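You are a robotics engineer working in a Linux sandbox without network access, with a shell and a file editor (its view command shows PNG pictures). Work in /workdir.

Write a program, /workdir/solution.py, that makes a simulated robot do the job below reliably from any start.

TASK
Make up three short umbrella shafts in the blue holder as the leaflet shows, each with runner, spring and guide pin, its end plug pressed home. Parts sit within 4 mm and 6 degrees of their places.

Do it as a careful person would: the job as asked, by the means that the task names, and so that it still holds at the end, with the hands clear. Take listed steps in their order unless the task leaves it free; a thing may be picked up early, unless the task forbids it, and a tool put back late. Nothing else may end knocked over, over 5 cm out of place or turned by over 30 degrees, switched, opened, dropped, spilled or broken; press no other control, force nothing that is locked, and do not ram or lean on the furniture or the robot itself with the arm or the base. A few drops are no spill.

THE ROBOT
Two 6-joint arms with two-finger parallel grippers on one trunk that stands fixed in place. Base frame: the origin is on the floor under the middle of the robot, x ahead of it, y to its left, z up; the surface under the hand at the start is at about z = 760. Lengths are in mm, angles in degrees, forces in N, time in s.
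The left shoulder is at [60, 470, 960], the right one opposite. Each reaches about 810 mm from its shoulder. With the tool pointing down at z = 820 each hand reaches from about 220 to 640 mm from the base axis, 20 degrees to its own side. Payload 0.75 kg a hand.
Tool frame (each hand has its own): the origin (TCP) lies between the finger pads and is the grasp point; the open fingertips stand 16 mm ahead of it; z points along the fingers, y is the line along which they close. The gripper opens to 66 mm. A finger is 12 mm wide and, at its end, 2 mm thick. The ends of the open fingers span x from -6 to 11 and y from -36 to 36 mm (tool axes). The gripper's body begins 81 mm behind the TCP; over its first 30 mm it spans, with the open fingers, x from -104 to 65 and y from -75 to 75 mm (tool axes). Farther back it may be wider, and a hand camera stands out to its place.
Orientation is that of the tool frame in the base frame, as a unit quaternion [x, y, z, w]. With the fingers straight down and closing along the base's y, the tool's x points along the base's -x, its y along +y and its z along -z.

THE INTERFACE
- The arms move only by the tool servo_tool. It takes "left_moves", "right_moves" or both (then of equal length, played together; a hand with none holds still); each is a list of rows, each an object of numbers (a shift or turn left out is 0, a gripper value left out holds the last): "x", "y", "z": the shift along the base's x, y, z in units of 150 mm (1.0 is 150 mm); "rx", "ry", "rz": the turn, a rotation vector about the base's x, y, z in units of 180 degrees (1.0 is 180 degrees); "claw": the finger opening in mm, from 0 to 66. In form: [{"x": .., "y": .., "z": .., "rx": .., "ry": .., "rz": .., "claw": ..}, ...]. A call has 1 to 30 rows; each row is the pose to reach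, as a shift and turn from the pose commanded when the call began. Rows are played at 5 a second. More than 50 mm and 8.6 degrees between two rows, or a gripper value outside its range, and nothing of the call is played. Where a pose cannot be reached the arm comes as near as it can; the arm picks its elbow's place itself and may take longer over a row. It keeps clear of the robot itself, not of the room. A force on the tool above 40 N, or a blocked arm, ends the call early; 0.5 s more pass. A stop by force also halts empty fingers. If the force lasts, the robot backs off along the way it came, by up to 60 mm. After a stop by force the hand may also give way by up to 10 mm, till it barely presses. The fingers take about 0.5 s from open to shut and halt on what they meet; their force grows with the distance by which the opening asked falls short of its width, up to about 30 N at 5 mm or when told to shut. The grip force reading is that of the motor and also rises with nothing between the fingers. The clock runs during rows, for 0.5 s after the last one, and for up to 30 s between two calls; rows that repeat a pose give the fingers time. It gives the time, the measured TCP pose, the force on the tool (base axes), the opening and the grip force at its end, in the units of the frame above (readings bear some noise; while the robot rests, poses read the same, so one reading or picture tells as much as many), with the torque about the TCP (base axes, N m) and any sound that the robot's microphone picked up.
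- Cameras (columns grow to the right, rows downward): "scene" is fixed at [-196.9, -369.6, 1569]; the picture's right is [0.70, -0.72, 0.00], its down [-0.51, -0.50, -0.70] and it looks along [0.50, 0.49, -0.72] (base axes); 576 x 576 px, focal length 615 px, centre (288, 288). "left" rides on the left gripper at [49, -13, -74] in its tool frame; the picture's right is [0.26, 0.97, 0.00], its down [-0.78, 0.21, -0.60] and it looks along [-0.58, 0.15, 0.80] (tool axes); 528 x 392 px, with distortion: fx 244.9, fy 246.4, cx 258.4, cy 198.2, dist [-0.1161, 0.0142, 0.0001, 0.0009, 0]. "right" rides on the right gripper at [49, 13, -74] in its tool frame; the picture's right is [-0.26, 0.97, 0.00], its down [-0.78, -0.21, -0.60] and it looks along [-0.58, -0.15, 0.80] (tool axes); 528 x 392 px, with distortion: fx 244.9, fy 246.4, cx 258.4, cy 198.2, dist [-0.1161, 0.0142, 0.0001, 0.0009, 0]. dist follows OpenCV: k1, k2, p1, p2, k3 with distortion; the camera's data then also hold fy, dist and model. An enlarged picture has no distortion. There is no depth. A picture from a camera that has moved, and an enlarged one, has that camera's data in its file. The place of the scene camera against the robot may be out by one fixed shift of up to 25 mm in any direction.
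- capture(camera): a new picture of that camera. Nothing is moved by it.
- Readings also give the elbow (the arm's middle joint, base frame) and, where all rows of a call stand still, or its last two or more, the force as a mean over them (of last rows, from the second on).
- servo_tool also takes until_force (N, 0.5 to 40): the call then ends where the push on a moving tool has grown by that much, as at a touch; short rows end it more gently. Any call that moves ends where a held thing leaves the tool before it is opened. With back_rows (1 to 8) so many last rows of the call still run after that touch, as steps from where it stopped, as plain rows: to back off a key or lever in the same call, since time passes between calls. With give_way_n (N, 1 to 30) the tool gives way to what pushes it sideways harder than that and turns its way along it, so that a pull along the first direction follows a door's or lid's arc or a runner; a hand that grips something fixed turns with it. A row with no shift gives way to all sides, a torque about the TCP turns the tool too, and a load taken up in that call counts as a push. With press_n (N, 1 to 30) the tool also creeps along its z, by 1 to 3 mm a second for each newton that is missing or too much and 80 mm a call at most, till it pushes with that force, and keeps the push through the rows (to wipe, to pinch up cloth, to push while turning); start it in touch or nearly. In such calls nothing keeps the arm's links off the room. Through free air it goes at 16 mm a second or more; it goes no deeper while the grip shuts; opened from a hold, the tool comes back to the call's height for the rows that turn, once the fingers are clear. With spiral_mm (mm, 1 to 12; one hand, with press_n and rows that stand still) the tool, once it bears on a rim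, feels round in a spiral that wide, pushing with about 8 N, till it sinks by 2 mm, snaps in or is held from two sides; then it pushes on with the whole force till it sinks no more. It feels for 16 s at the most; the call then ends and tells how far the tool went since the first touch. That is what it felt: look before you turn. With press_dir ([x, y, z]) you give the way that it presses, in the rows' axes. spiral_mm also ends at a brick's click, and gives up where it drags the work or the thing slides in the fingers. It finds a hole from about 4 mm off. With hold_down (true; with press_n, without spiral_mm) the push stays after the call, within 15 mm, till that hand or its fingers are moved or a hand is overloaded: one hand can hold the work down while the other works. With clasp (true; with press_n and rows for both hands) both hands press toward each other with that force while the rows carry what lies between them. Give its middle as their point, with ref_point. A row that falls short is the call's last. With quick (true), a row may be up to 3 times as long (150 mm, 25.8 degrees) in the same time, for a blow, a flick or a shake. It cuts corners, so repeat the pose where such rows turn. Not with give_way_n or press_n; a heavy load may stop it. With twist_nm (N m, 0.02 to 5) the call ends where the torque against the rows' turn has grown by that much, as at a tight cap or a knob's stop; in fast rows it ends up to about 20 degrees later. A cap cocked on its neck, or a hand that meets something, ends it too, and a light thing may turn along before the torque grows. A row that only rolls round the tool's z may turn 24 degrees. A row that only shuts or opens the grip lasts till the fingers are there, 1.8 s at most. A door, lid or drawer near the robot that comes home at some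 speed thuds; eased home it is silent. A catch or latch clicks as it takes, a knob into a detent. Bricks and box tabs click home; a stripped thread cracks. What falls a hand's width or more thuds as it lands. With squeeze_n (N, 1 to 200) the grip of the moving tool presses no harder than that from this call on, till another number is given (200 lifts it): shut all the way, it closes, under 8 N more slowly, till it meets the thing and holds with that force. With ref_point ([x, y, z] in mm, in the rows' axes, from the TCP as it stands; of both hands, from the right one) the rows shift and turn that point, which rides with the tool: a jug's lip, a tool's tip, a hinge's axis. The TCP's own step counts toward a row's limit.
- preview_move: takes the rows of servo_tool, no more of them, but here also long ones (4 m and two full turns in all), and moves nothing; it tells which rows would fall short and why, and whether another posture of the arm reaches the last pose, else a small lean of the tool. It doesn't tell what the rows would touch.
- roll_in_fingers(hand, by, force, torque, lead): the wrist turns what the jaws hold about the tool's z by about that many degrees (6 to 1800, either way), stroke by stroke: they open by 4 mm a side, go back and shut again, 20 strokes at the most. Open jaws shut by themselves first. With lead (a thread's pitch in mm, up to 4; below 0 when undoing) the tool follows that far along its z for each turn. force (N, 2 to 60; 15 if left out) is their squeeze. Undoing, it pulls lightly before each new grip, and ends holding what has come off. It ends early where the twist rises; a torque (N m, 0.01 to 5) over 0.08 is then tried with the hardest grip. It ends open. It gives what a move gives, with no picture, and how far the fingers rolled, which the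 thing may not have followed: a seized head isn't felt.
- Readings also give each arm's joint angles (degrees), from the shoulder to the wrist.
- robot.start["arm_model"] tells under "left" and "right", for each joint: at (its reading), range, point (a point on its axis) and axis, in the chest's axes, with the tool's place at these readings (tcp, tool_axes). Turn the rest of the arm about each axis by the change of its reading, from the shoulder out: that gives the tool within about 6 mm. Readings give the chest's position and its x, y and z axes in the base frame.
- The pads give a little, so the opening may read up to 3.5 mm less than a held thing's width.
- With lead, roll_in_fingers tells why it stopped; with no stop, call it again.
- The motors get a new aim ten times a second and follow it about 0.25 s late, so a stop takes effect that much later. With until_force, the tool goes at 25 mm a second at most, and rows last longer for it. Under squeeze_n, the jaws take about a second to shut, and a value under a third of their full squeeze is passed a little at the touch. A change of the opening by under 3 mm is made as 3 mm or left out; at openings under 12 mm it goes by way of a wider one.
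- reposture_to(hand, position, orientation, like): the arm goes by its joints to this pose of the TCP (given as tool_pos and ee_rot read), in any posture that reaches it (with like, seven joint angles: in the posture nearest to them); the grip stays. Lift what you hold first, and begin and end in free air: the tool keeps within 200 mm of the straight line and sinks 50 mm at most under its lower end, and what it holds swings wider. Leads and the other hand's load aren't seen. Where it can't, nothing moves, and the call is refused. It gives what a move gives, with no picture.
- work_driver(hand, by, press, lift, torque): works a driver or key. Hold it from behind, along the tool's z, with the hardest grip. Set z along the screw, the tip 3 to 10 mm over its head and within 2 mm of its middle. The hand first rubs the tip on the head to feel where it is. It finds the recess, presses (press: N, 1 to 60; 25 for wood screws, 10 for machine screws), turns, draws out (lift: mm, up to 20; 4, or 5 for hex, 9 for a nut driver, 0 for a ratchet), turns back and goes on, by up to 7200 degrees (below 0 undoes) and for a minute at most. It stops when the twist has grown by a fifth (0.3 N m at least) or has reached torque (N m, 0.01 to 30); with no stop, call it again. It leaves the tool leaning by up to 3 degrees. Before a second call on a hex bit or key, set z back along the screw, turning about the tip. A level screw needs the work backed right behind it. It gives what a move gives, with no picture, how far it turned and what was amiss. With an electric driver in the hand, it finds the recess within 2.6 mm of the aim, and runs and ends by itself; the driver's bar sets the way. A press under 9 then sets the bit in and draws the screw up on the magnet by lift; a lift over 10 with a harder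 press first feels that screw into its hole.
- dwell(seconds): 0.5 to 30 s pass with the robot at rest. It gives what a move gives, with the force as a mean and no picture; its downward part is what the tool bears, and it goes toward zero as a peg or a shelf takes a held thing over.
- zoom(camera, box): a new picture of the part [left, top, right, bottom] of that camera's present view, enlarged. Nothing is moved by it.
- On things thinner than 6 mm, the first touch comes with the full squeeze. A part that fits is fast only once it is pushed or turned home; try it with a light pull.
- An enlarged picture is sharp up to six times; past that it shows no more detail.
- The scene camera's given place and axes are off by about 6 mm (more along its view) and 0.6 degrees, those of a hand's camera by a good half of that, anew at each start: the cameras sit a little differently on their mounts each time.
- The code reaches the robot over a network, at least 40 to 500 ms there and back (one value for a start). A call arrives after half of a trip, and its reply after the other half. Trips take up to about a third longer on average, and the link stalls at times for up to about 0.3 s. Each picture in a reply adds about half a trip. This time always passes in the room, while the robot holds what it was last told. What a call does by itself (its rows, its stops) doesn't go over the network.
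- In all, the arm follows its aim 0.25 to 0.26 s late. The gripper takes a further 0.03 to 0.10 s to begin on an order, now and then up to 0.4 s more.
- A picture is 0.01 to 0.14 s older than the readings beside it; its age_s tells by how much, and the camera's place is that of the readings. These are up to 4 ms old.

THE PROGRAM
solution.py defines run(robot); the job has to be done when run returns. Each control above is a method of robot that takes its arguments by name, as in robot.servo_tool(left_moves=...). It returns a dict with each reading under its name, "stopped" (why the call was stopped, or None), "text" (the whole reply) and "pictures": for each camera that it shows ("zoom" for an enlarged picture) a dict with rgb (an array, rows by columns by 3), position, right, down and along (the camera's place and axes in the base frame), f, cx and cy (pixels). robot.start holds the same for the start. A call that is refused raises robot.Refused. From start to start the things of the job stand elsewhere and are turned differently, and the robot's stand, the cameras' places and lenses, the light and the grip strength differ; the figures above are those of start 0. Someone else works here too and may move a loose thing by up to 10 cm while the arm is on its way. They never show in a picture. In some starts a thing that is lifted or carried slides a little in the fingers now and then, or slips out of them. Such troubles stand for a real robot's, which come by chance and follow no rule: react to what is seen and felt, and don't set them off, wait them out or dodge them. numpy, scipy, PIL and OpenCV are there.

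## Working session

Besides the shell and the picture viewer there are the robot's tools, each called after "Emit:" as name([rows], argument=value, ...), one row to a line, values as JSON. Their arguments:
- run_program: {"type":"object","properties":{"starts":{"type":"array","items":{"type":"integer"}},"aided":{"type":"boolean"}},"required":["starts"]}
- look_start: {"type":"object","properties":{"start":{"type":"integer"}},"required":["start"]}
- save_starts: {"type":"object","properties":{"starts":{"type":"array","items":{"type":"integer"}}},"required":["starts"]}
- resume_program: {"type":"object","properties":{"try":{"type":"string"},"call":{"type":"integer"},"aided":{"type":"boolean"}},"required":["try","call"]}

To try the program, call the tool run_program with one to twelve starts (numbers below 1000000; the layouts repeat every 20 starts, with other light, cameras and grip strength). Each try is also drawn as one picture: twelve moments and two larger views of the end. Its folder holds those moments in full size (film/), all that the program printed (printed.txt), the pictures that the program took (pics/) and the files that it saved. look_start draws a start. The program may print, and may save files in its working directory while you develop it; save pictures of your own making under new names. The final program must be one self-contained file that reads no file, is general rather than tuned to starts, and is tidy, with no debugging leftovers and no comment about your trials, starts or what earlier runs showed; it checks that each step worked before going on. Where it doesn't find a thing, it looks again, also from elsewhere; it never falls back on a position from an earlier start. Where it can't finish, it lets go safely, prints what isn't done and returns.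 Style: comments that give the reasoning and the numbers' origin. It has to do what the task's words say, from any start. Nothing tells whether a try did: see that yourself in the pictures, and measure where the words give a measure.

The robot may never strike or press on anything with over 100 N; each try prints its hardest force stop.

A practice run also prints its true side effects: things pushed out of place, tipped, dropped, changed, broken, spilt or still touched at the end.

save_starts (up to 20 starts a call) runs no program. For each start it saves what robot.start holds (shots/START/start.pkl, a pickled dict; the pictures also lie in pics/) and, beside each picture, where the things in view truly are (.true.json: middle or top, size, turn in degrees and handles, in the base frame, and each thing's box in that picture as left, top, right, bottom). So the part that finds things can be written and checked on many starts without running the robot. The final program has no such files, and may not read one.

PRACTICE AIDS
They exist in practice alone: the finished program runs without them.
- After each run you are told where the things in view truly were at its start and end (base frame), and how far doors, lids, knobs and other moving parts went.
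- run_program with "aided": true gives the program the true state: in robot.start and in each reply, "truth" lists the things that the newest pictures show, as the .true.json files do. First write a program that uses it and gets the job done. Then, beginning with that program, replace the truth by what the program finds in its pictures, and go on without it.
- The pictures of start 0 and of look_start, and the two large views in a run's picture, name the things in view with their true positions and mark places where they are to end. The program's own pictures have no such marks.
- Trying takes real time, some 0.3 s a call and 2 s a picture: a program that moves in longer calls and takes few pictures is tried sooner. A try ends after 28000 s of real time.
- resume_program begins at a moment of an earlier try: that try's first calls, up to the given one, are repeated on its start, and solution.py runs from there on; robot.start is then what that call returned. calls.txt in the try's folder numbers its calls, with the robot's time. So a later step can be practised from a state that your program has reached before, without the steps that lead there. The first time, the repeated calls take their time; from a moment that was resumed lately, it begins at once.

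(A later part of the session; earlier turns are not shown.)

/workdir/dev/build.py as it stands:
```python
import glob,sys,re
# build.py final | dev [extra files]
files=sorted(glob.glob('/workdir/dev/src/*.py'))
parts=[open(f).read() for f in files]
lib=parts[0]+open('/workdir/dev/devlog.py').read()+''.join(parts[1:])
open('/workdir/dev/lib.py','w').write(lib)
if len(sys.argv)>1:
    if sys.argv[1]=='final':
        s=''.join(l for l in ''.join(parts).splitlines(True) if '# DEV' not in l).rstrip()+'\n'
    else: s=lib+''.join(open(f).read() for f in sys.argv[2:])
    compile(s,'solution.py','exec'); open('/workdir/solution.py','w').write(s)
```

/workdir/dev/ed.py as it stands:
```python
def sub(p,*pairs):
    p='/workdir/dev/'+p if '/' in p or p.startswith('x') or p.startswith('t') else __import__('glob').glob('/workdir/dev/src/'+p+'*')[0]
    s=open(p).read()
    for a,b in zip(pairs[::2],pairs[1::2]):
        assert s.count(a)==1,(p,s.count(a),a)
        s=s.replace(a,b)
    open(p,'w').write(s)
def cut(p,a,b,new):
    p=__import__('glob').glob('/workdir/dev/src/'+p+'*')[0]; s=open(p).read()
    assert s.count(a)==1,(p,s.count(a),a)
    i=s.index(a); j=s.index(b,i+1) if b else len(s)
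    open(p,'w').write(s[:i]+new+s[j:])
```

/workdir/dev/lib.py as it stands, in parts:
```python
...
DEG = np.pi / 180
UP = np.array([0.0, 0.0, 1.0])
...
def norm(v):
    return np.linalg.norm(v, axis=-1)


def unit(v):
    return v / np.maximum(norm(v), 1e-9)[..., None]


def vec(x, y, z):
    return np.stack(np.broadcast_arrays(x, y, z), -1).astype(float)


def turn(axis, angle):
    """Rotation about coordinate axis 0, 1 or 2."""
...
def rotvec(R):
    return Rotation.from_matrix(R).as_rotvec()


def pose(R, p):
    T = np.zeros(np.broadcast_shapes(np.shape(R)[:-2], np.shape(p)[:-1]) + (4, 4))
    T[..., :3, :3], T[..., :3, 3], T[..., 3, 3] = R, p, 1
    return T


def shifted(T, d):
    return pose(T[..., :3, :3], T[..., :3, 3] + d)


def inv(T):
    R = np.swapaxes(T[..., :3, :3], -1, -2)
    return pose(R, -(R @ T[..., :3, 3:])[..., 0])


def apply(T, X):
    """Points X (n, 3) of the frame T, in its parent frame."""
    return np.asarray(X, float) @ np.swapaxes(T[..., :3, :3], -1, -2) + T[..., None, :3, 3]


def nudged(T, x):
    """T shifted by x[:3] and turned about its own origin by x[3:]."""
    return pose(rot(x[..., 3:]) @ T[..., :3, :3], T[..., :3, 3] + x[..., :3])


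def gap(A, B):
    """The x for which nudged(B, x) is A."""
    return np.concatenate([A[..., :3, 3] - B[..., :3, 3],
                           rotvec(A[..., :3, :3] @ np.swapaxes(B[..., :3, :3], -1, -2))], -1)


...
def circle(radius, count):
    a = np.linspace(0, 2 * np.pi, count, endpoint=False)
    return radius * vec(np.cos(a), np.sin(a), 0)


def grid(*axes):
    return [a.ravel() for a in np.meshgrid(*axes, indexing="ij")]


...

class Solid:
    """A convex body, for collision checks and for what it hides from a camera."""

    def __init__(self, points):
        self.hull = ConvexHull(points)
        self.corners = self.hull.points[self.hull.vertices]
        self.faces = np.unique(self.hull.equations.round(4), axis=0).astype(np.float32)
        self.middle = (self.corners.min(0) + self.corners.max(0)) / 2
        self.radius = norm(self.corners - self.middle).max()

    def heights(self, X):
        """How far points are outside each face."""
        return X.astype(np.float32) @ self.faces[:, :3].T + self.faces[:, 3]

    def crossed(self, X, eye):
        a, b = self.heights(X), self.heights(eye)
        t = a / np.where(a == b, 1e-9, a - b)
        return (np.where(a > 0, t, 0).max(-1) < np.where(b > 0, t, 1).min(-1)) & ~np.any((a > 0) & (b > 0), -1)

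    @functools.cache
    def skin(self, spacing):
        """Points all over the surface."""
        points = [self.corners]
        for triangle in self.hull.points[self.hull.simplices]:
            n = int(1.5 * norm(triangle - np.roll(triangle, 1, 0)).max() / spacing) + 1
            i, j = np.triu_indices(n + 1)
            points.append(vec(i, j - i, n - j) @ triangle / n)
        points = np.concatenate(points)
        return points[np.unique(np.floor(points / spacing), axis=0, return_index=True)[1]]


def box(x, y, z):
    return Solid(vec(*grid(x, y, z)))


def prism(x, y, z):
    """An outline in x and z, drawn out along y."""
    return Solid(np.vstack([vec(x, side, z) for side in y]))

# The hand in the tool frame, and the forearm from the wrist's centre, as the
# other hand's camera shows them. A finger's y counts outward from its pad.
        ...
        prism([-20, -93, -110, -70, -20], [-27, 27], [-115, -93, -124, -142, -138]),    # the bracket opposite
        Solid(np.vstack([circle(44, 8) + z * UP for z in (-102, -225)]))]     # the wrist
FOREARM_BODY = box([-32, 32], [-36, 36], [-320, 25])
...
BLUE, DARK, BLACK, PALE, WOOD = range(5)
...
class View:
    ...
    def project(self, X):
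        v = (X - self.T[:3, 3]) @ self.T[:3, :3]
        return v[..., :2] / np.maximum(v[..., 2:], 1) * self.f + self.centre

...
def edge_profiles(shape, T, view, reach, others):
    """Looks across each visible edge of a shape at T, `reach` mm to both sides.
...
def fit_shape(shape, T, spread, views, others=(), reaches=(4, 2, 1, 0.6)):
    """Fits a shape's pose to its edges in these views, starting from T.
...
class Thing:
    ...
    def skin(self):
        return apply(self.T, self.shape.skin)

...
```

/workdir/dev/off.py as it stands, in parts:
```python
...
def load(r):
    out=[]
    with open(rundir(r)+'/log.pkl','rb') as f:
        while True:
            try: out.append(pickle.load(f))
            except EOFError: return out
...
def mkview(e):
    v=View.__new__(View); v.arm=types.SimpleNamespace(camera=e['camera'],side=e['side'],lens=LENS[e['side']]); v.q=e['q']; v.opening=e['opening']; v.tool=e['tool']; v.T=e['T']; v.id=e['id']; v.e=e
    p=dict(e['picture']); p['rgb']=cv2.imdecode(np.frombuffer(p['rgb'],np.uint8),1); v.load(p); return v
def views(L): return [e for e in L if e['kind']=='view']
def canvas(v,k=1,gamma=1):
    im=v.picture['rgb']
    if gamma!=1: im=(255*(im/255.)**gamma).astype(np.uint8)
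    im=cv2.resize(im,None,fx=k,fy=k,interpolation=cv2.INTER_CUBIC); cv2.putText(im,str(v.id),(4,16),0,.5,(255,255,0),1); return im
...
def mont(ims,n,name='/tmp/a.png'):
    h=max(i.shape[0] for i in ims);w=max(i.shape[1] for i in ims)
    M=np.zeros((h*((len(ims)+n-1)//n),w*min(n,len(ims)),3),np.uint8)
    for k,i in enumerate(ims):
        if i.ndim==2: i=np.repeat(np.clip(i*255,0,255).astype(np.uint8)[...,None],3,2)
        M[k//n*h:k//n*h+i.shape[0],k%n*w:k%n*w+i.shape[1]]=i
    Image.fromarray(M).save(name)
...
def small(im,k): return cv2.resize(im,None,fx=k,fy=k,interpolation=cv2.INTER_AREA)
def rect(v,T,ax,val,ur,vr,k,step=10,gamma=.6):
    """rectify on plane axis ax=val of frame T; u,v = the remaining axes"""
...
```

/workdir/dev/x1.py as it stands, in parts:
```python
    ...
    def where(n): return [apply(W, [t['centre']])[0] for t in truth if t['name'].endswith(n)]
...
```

View /tmp/a.png

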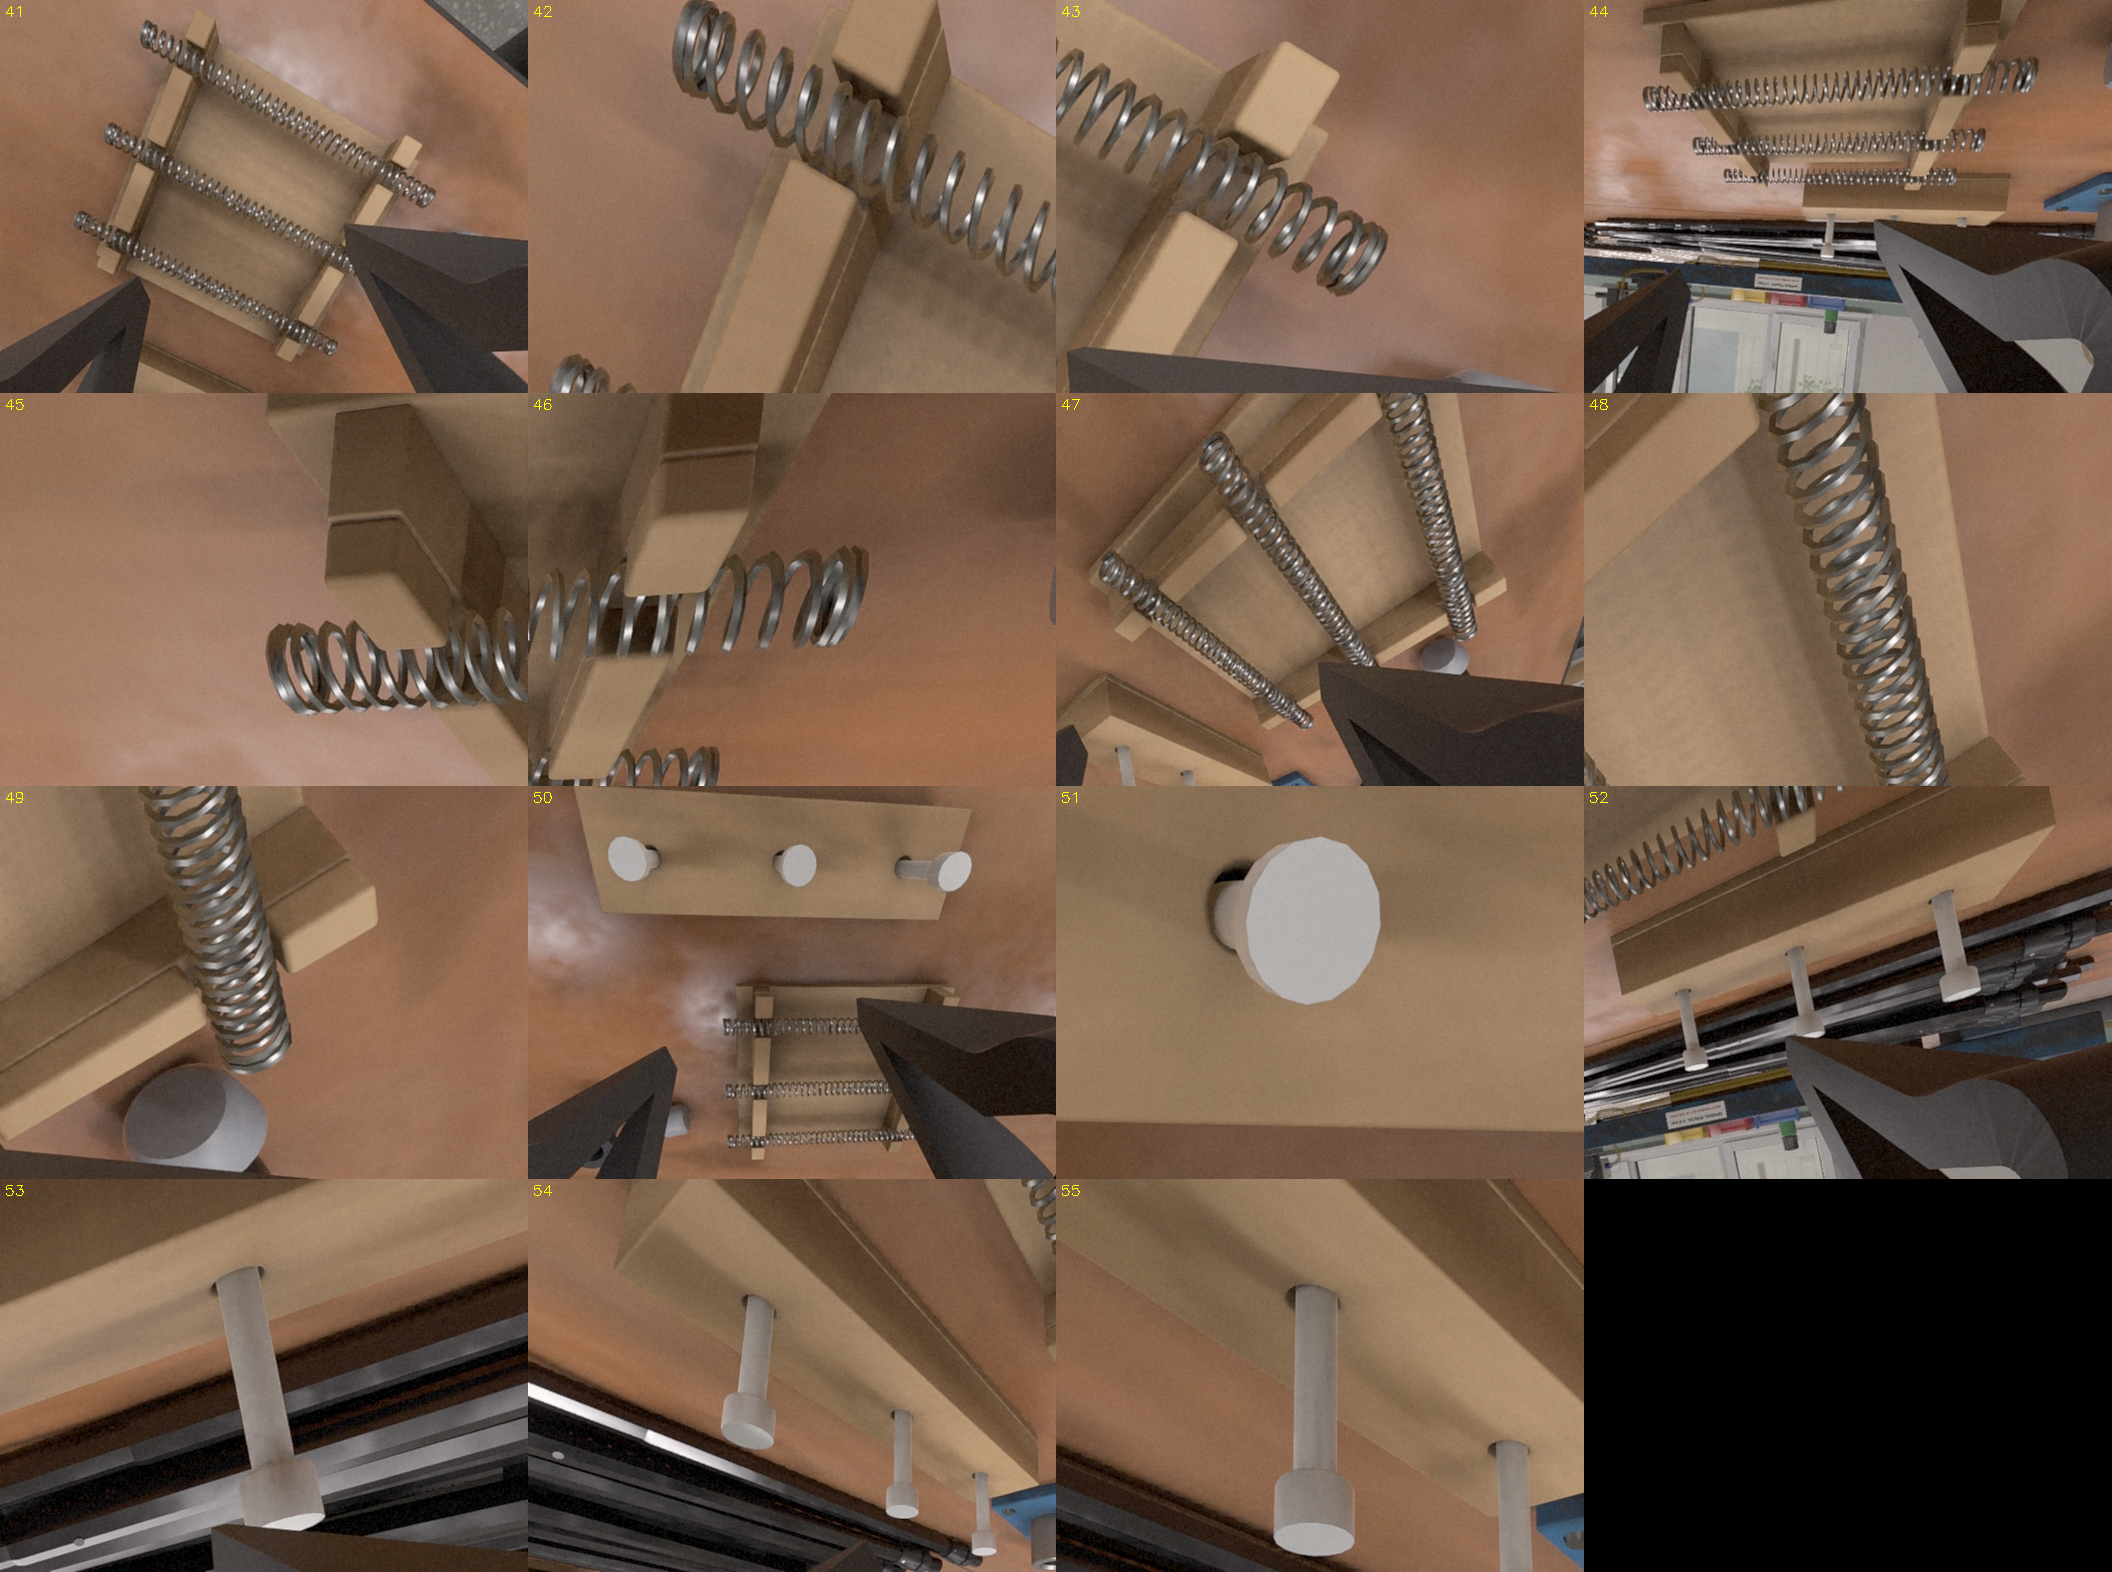

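View /tmp/b.png

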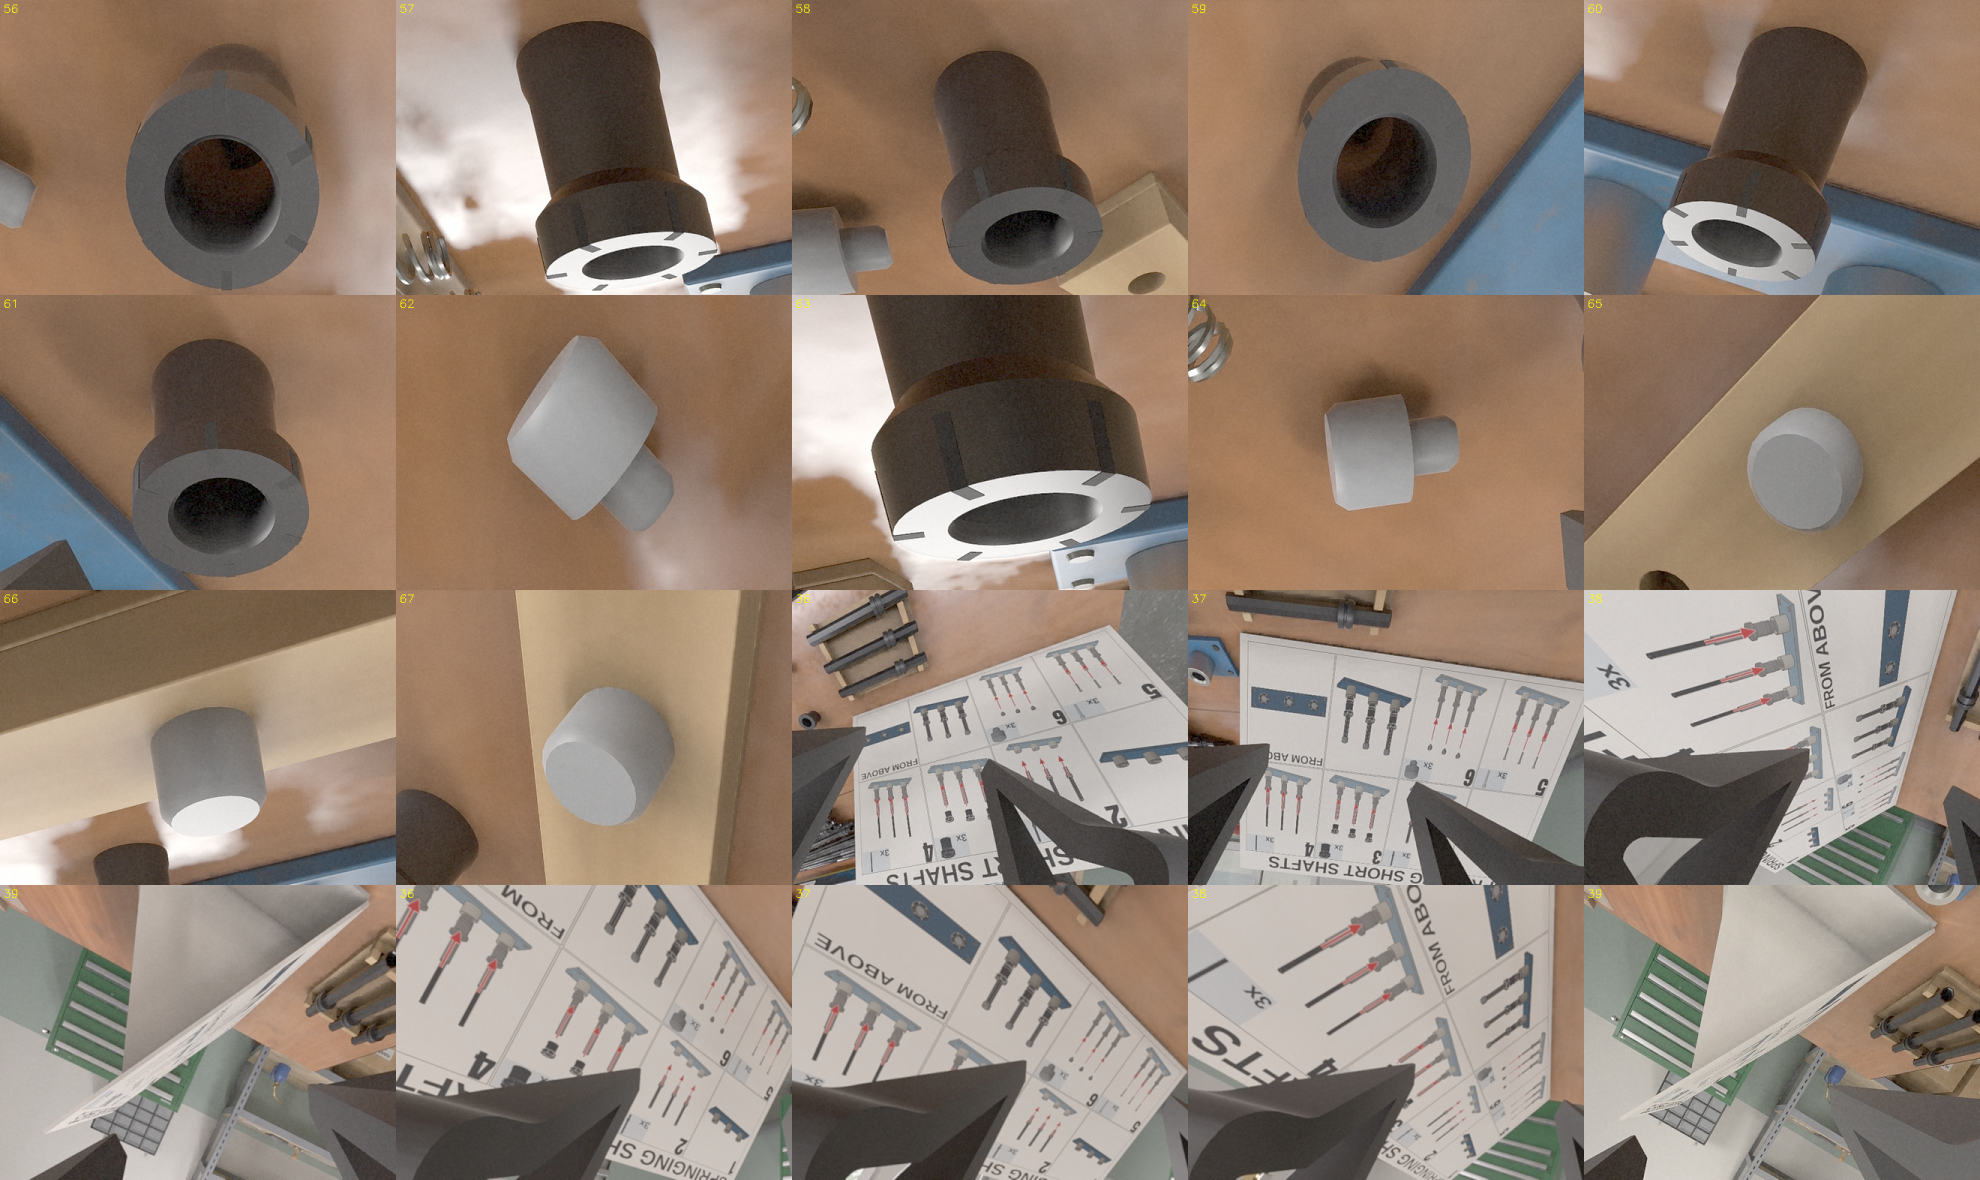

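```bash
cd /workdir/dev; python3 - <<'E'
from ed import *
cut('15','class Solid:','    @functools.cache\n    def skin','''class Solid:
    """A convex body: to keep clear of, to hide things from a camera, and to be seen in outline."""

    def __init__(self, points):
        self.hull = ConvexHull(points)
        self.corners = self.hull.points[self.hull.vertices]
        self.faces = np.unique(self.hull.equations.round(4), axis=0).astype(np.float32)
        self.middle = (self.corners.min(0) + self.corners.max(0)) / 2
        self.radius = norm(self.corners - self.middle).max()

    def heights(self, X):
        """How far points are outside each face."""
        return X.astype(np.float32) @ self.faces[:, :3].T + self.faces[:, 3]

    def crossed(self, X, eye):
        """Which lines from X to the eye pass through the body."""
        X, eye = np.broadcast_arrays(X, eye)
        near = norm(np.cross(self.middle - X, unit(eye - X))) < self.radius
        a, b = self.heights(X[near]), self.heights(eye[near])
        t = a / np.where(a == b, 1e-9, a - b)
        near[near] = (np.where(a > 0, t, 0).max(1) < np.where(b > 0, t, 1).min(1)) & ~np.any((a > 0) & (b > 0), 1)
        return near

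    def outline(self, eye, spacing):
        """Points on the outline that this eye sees, their tangents and their outward directions."""
        front = self.hull.equations @ np.r_[eye, 1] > 0
        face, k = np.nonzero(front[:, None] & ~front[self.hull.neighbors])
        a, b = (self.hull.points[self.hull.simplices[face, (k + i) % 3]] for i in (1, 2))
        reached = np.cumsum(norm(b - a))
        s = np.arange(spacing / 2, reached.max(initial=0), spacing)
        edge = np.searchsorted(reached, s)
        tangent = unit(b - a)[edge]
        X = b[edge] - tangent * (reached[edge] - s)[:, None]
        outward = unit(np.cross(tangent, eye - X))
        return X, tangent, outward * np.sign(np.sum(outward * (X - self.middle), 1))[:, None]

''')
sub('15','''# The hand in the tool''','''def lathe(*profile, sides=24):
    """A solid round the z axis through these (radius, z)."""
    return Solid(np.vstack([circle(r, sides) + z * UP for r, z in profile]))


# The hand in the tool''','''Solid(np.vstack([circle(44, 8) + z * UP for z in (-102, -225)]))]''','''lathe((44, -102), (44, -225), sides=8)]''')
sub('10','a = np.linspace(0, 2 * np.pi, count, endpoint=False)','a = (np.arange(count) + 0.5) * 2 * np.pi / count')
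E
cat > src/33_parts.py <<'E'
class Shape:
    """A union of convex solids of one colour, known by its outline."""

    def __init__(self, name, colour, solids, spacing=4.0):
        self.name, self.colour, self.solids, self.spacing = name, colour, solids, spacing
        self.skin = np.concatenate([solid.skin(spacing) for solid in solids])
        self.length = self.skin[:, 2].max()
        self.corners = vec(*grid(*zip(self.skin.min(0), self.skin.max(0))))

    def edges(self, eye):
        X, tangent, outward = (np.concatenate(a) for a in zip(*(solid.outline(eye, self.spacing / 4)
                                                                for solid in self.solids)))
        # Only where the shape stands against something else is there contrast to rely on.
        beyond = eye + 3 * (X + 0.6 * outward - eye)
        free = ~np.any([solid.crossed(beyond, eye) for solid in self.solids], 0)
        return X[free], tangent[free], outward[free], np.full(free.sum(), self.colour)


# The parts, measured in enlarged pictures; z runs from the end that goes down.
SHAFT = Shape("shaft", BLACK, [lathe((5.9, 0), (7.04, 1.5), (7.04, 150), sides=8),
                               lathe((8.5, 32), (10.5, 35), (10.5, 45))])
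RUNNER = Shape("runner", BLACK, [lathe((12, 0), (12, 7), (11, 10)), lathe((11, 10), (11, 20)),
                                 lathe((11, 20), (14, 23), (14, 32))])
SPRING = Shape("spring", BLACK, [lathe((4.5, 0), (4.5, 128))])
PIN = Shape("guide pin", PALE, [lathe((1, 0), (2.5, 6), (2.5, 45)), lathe((4.5, 45), (4.5, 52))])
PLUG = Shape("end plug", PALE, [lathe((4, 0), (5, 2), (5, 8)), lathe((9, 8), (9, 20), (7.5, 22))])


E
cat > t3.py <<'E'
from off import *
def things(L):
    W=[e for e in L if e['kind']=='frame'][0]['W']; tr=L[0]['start']['truth']
    return lambda n,k:sorted([(apply(W,[t['centre']])[0],t['yaw']*DEG+rotvec(W[:3,:3])[2]) for t in tr if t['name'].endswith(n)],key=lambda a:a[0][k])
def faced(T,v):
    e=apply(inv(T),[v.T[:3,3]])[0]; return T@pose(turn(2,np.arctan2(e[1],e[0])),[0,0,0])
if __name__=='__main__':
  L=load('6_0');L2=load('6_2');V=views(L);V2=views(L2);w=things(L);w2=things(L2)
  ims=[]
  c,y=w('shaft',0)[0]; R=turn(2,y)@turn(0,np.pi/2); T=pose(R,c-R[:,2]*75)
  vs=[mkview(V[i]) for i in range(20,36)]
  T,_,s=fit_shape(SHAFT,T,[3,3,1,.02,.02,.02],vs);print(s,T[:3,3],c-R[:,2]*75)
  for i,z in ((27,(-5,25)),(26,(22,52)),(25,(125,155)),(33,(130,160))):
    v=mkview(V[i]); T1,_,s=fit_shape(SHAFT,T,[.3,.3,.3,.002,.02,.002],[v]); print(s,gap(T1,T)); ims.append(outline(canvas(v,1,.6),v,SHAFT,T1,r=1))
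  c,y=w2('runner',1)[0]; vs=[mkview(V2[i]) for i in (56,57,58)]
  T,_,s=fit_shape(RUNNER,pose(np.eye(3),c-16*UP),[3,3,1,.01,.01,.01],vs);print(s,T[:3,3],c)
  ims+=[outline(canvas(v,1,.6),v,RUNNER,T,r=1) for v in vs]
  c,y=w2('plug',1)[0]; vs=[mkview(V2[i]) for i in (62,64)]; R=turn(2,y)@turn(0,np.pi/2)
  T,_,s=max((fit_shape(PLUG,pose(turn(2,k*np.pi/2)@R,c-11*turn(2,k*np.pi/2)@R[:,2]),[3,3,1,.03,.03,.05],vs) for k in range(4)),key=lambda a:a[2]);print(s,T[:3,3],c,T[:3,2],y/DEG)
  ims+=[outline(canvas(v,1,.6),v,PLUG,T,r=1) for v in vs]
  c,y=w('pin',1)[1]; vs=[mkview(V[i]) for i in (51,53,55)]
  T,_,s=fit_shape(PIN,pose(np.eye(3),c-26*UP),[3,3,1,.03,.03,.01],vs);print(s,T[:3,3],c)
  ims+=[outline(canvas(v,1,.6),v,PIN,T,r=1) for v in vs]
  mont(ims,4)
E
python3 t3.py
```

```text
0.4487696588039398 [-140.46  301.57   20.73] [-140.09  300.11   20.  ]
0.6950781941413879 [ 0.09  0.18  0.06 -0.   -0.03  0.  ]
0.5857222676277161 [ 0.23 -0.1  -0.05 -0.   -0.04  0.  ]
0.8528362512588501 [ 0.07 -0.47  0.17 -0.   -0.03  0.  ]
0.838567852973938 [-0.52  0.06  0.06 -0.    0.   -0.  ]
0.30969685316085815 [-141.36 -105.78    0.35] [-139.71 -105.95   16.  ]
0.1125577837228775 [ -90.17 -118.82    8.91] [ -92.72 -108.26    9.  ] [-0.33  0.94 -0.01] -164.3707866453736
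0.4515889286994934 [   3.88 -214.62    5.15] [  -1.75 -216.47   30.  ]
```

View /tmp/a.png

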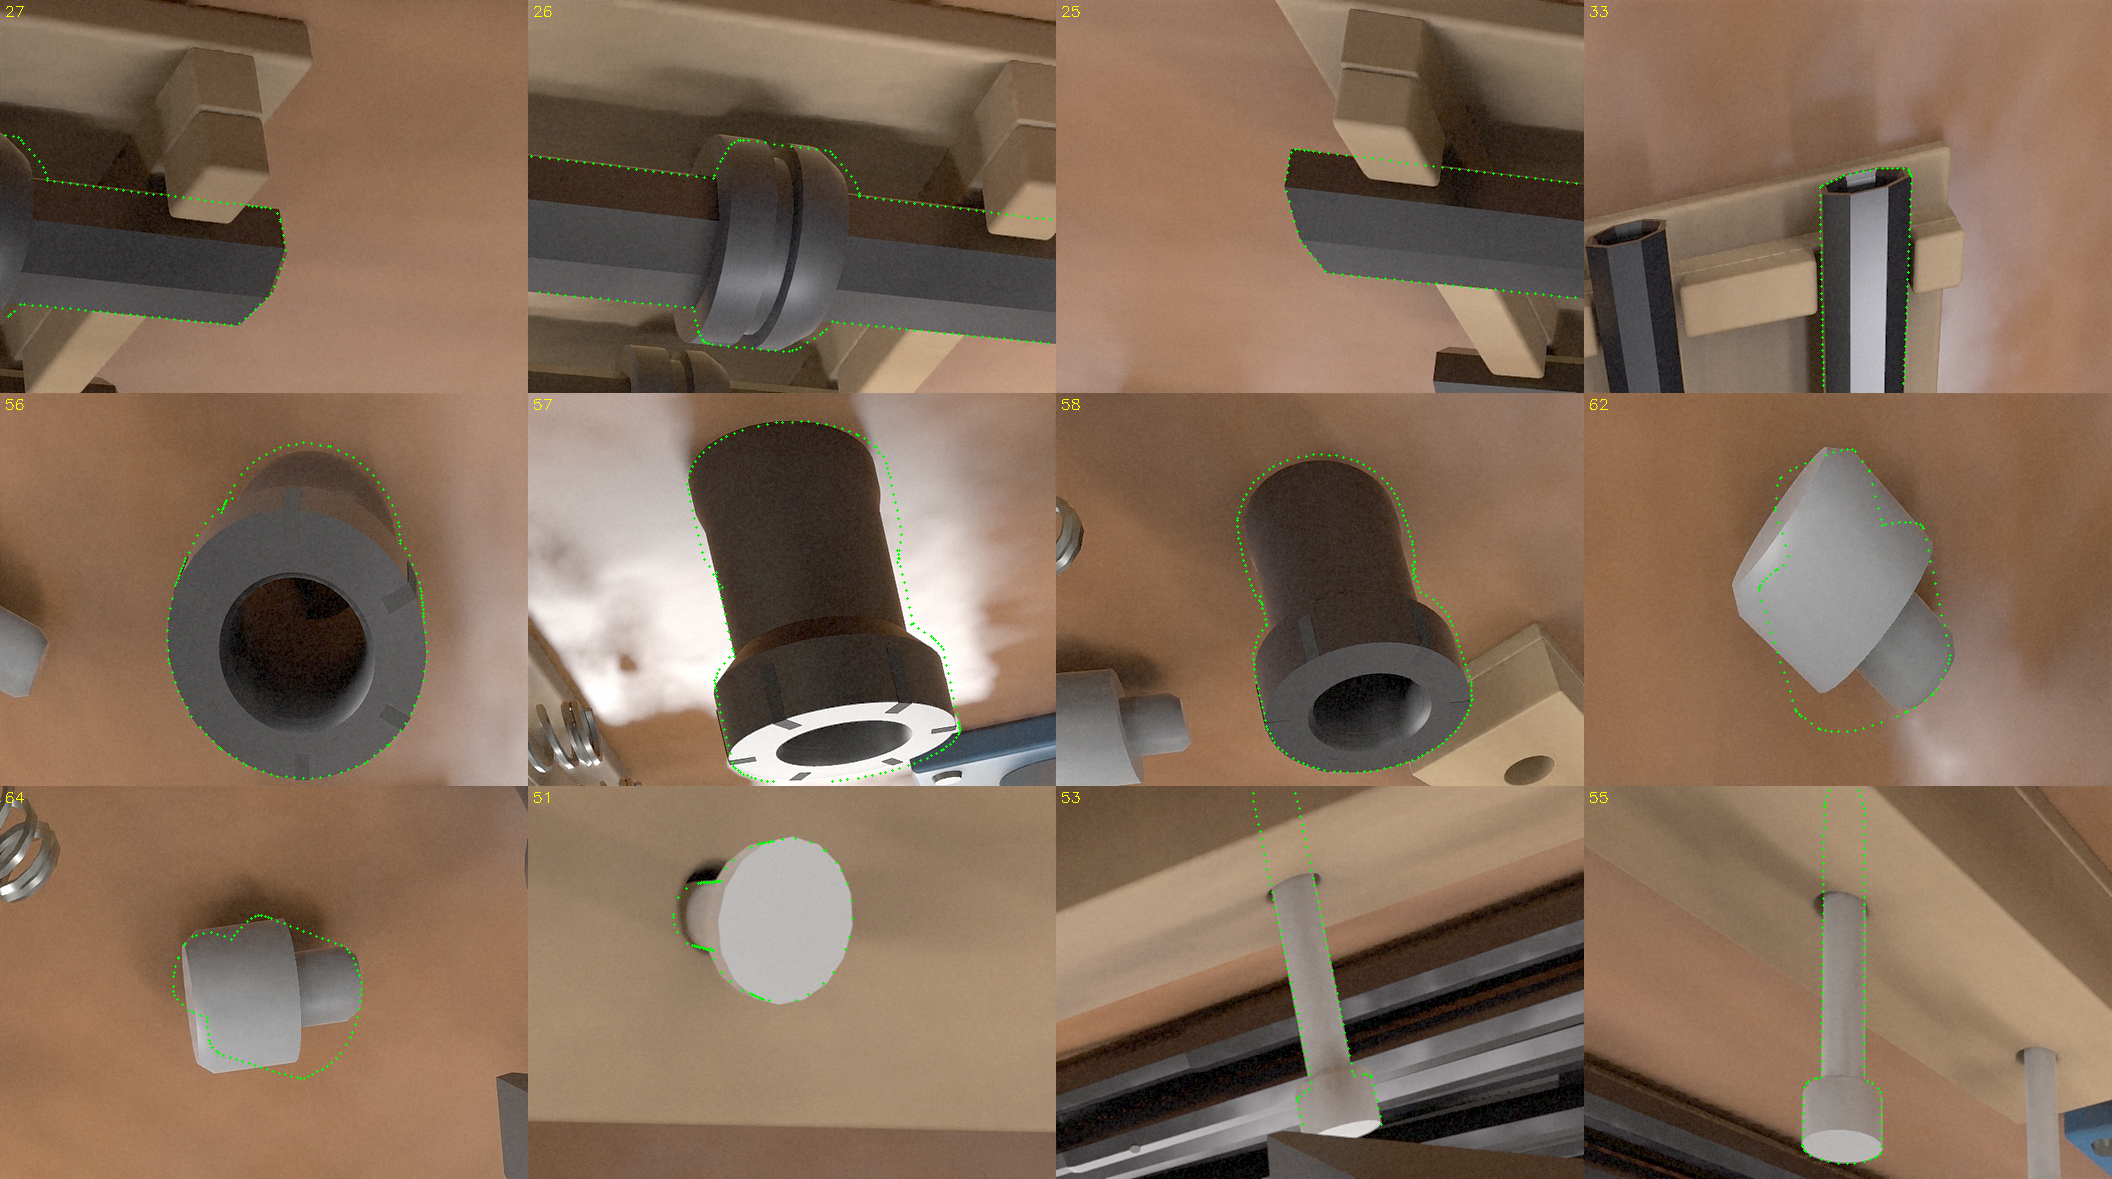

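```bash
cd /workdir/dev; cat > t4.py <<'E'
from t3 import *
from scipy.spatial import cKDTree
def found(shape,T,v,reach,others=()):
    J,score,step=edge_profiles(shape,T,v,reach,others)
    if not len(J): return np.zeros((0,2))
    u,ac,step,score=v.drawn; k=np.clip((score/(1+((np.arange(25)-12)/8)**2)).argmax(1),1,23); r=np.arange(len(k))
    for _ in range(2): k=np.clip(k+np.argmax([score[r,k-1],score[r,k],score[r,k+1]],0)-1,1,23)
    l,m,rr=score[r,k-1],score[r,k],score[r,k+1]; w=k-12+np.clip(.5*(l-rr)/np.minimum(l-2*m+rr,-1e-9),-.5,.5)
    return (u+ac*(w*step)[:,None])[m>.3]
def fitparams(make,p,sp,T,spread,vs,others=(),loose=.3,reaches=(2,1.2,.7,.5)):
    p0=np.array(p,float); n=len(p0); S=np.r_[sp*np.ones(n),spread,[loose]*(3*len(vs))]; x=np.zeros(len(S))
    def un(x):
        x=x*S; return make(*(p0+x[:n])),[shifted(nudged(T,x[n:n+6]),d) for d in x[n+6:].reshape(-1,3)]
    for reach in reaches:
        sh,Ts=un(x); U=[found(sh,t,v,reach,others) for t,v in zip(Ts,vs)]
        def res(x):
            sh,Ts=un(x); out=[x*2]
            for t,v,u in zip(Ts,vs,U):
                X,tg,o,_=sh.edges(apply(inv(t),[v.T[:3,3]])[0]); a=v.project(apply(t,X)); d=unit(v.project(apply(t,X+.01*tg))-a)[:,::-1]*[-1,1]
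                d*=np.sign(np.sum(d*(v.project(apply(t,X+.01*o))-a),1))[:,None]
                j=cKDTree(a).query(u)[1]; out.append(np.sum((u-a[j])*d[j],1))
            return np.concatenate(out)
        for it in range(2):
            r=res(x); Jm=np.stack([np.clip((res(x+e*.01)-r)/.01,-60,60) for e in np.eye(len(x))],1); w=1/(1+(r/(reach*2))**2); w[:len(x)]=1
            x=x-np.linalg.solve(Jm.T@(Jm*w[:,None]),Jm.T@(w*r))
    print(sh.name,(p0+(x*S)[:n]),'med px',np.median(np.abs(r[len(x):])).round(2),(x*S)[n+6:])
    return un(x)
if __name__=='__main__':
  L=load('6_0');L2=load('6_2');V=views(L);V2=views(L2);w=things(L);w2=things(L2); ims=[]
  Solid.skin=lambda s,k:s.corners
  for LL,VV,ww in ((L,V,w),(L2,V2,w2)):
    c,y=ww('shaft',0)[0]; R=turn(2,y)@turn(0,np.pi/2); T=pose(R,c-R[:,2]*75); vs=[mkview(VV[i]) for i in (20,22,24,25,26,27,28,30,31,32,34)]
    T,_,s=fit_shape(SHAFT,T,[3,3,1,.02,.02,.02],vs)
    sh,Ts=fitparams(lambda a,b,r,l,c,d,e,f,g:Shape('shaft',BLACK,[lathe((a,0),(r,b),(r,l),sides=8),lathe((c,d),(e,f),(e,g))]),[5.9,1.5,7,150,8.5,33,10.5,36,46],1,T,[1,1,1,.02,.03,.02],vs)
  ims+=[outline(canvas(vs[i],1,.6),vs[i],sh,Ts[i],r=1) for i in (4,8)]
  for k,ids in ((0,(56,57,58)),(1,(59,60,61))):
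    c,y=w2('runner',1)[k]; vs=[mkview(V2[i]) for i in ids]
    mk=lambda a,b,c,r,d,e,f,g:Shape('runner',BLACK,[lathe((a,0),(a,b),(r,c)),lathe((r,c),(r,d)),lathe((r,d),(e,f),(e,g))])
    T,_,s=fit_shape(mk(11,7,9,10,20,14,23,32),pose(np.eye(3),c-16*UP),[3,3,1,.01,.01,.01],vs)
    sh,Ts=fitparams(mk,[11,7,9,10,20,14,23,32],1,T,[1,1,.3,.003,.003,.01],vs)
  ims+=[outline(canvas(vs[i],1,.6),vs[i],sh,Ts[i],r=1) for i in (1,2)]
  c,y=w2('plug',1)[0]; vs=[mkview(V2[i]) for i in (62,64)]; R=turn(2,y+np.pi)@turn(0,np.pi/2)
  T,_,s=max((fit_shape(PLUG,pose(turn(2,k)@R,c-11*turn(2,k)@R[:,2]),[3,3,1,.03,.03,.15],vs) for k in np.arange(12)*np.pi/6),key=lambda a:a[2]);print(s,T[:3,3],c,T[:3,2],y/DEG)
  sh,Ts=fitparams(lambda a,r,b,c,e,f,g:Shape('plug',PALE,[lathe((a,0),(r,b),(r,c)),lathe((e,c),(e,f),(g,22))]),[4,5,2,8,9,20,7.5],1,T,[1,1,.3,.02,.02,.03],vs)
  ims+=[outline(canvas(vs[i],1,.6),vs[i],sh,Ts[i],r=1) for i in (0,1)]
  c,y=w('pin',1)[1]; vs=[mkview(V[i]) for i in (51,53,55)]
  T,_,s=fit_shape(PIN,pose(np.eye(3),c-26*UP),[3,3,1,.03,.03,.01],vs)
  sh,Ts=fitparams(lambda r,a,b:Shape('pin',PALE,[lathe((r,0),(r,b)),lathe((a,b),(a,52))]),[2.5,4.5,45],1,T,[1,1,.3,.02,.02,.01],vs)
  ims=[small(i,.7) for i in ims]
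  mont(ims,3)
  ims=[]
  c,y=w('spring',0)[0]; R=turn(2,y)@turn(0,np.pi/2); T=pose(R,c-R[:,2]*64)
  for i in (41,44): v=mkview(V[i]); ims.append(np.rot90(rect(v,faced(T,v),0,0,(-12,12),(-8,136),12,10)))
  mont(ims,1,'/tmp/b.png')
E
python3 t4.py
```

```text
shaft [  6.51   1.14   6.97 149.46   8.49  33.05  10.37  36.01  46.2 ] med px 0.37 [ 0.05 -0.19 -0.03 -0.08 -0.16 -0.18 -0.07 -0.02  0.15 -0.03 -0.2   0.13  0.05  0.01  0.1   0.04  0.05  0.09  0.36  0.3  -0.17  0.37 -0.25  0.07  0.47  0.45  0.05 -0.58  0.2   0.04 -0.82 -0.23 -0.23]
shaft [  7.     1.5    6.69 149.36   8.69  32.82  10.36  36.    46.33] med px 0.48 [-0.03  0.08 -0.06 -0.07 -0.08  0.02 -0.03 -0.16  0.04 -0.06 -0.21  0.23 -0.23  0.01  0.26  0.03 -0.14 -0.02  0.32 -0.13 -0.27  0.35 -0.03 -0.14  0.34  0.18 -0.1  -0.32  0.44 -0.05 -0.32  0.12  0.09]
runner [11.01  7.09  9.05 10.11 20.61 13.85 23.35 31.96] med px 0.55 [ 0.23  0.16  0.21 -0.59 -0.08 -0.37  0.32 -0.1   0.21]
runner [10.93  5.93  9.06 10.1  20.13 13.8  24.02 32.22] med px 0.48 [ 0.37 -0.06  0.21 -0.34  0.03 -0.61 -0.04  0.04  0.16]
0.5771945118904114 [-103.46 -100.61    9.32] [ -92.72 -108.26    9.  ] [ 0.78 -0.63  0.01] -164.3707866453736
plug [ 4.16  4.75  1.86  8.57  9.06 19.89  7.24] med px 0.39 [ 0.03 -0.06 -0.07 -0.02  0.07  0.07]
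pin [ 2.56  4.58 45.04] med px 0.3 [ 0.02  0.08 -0.11 -0.02 -0.09 -0.    0.01  0.03  0.04]
```

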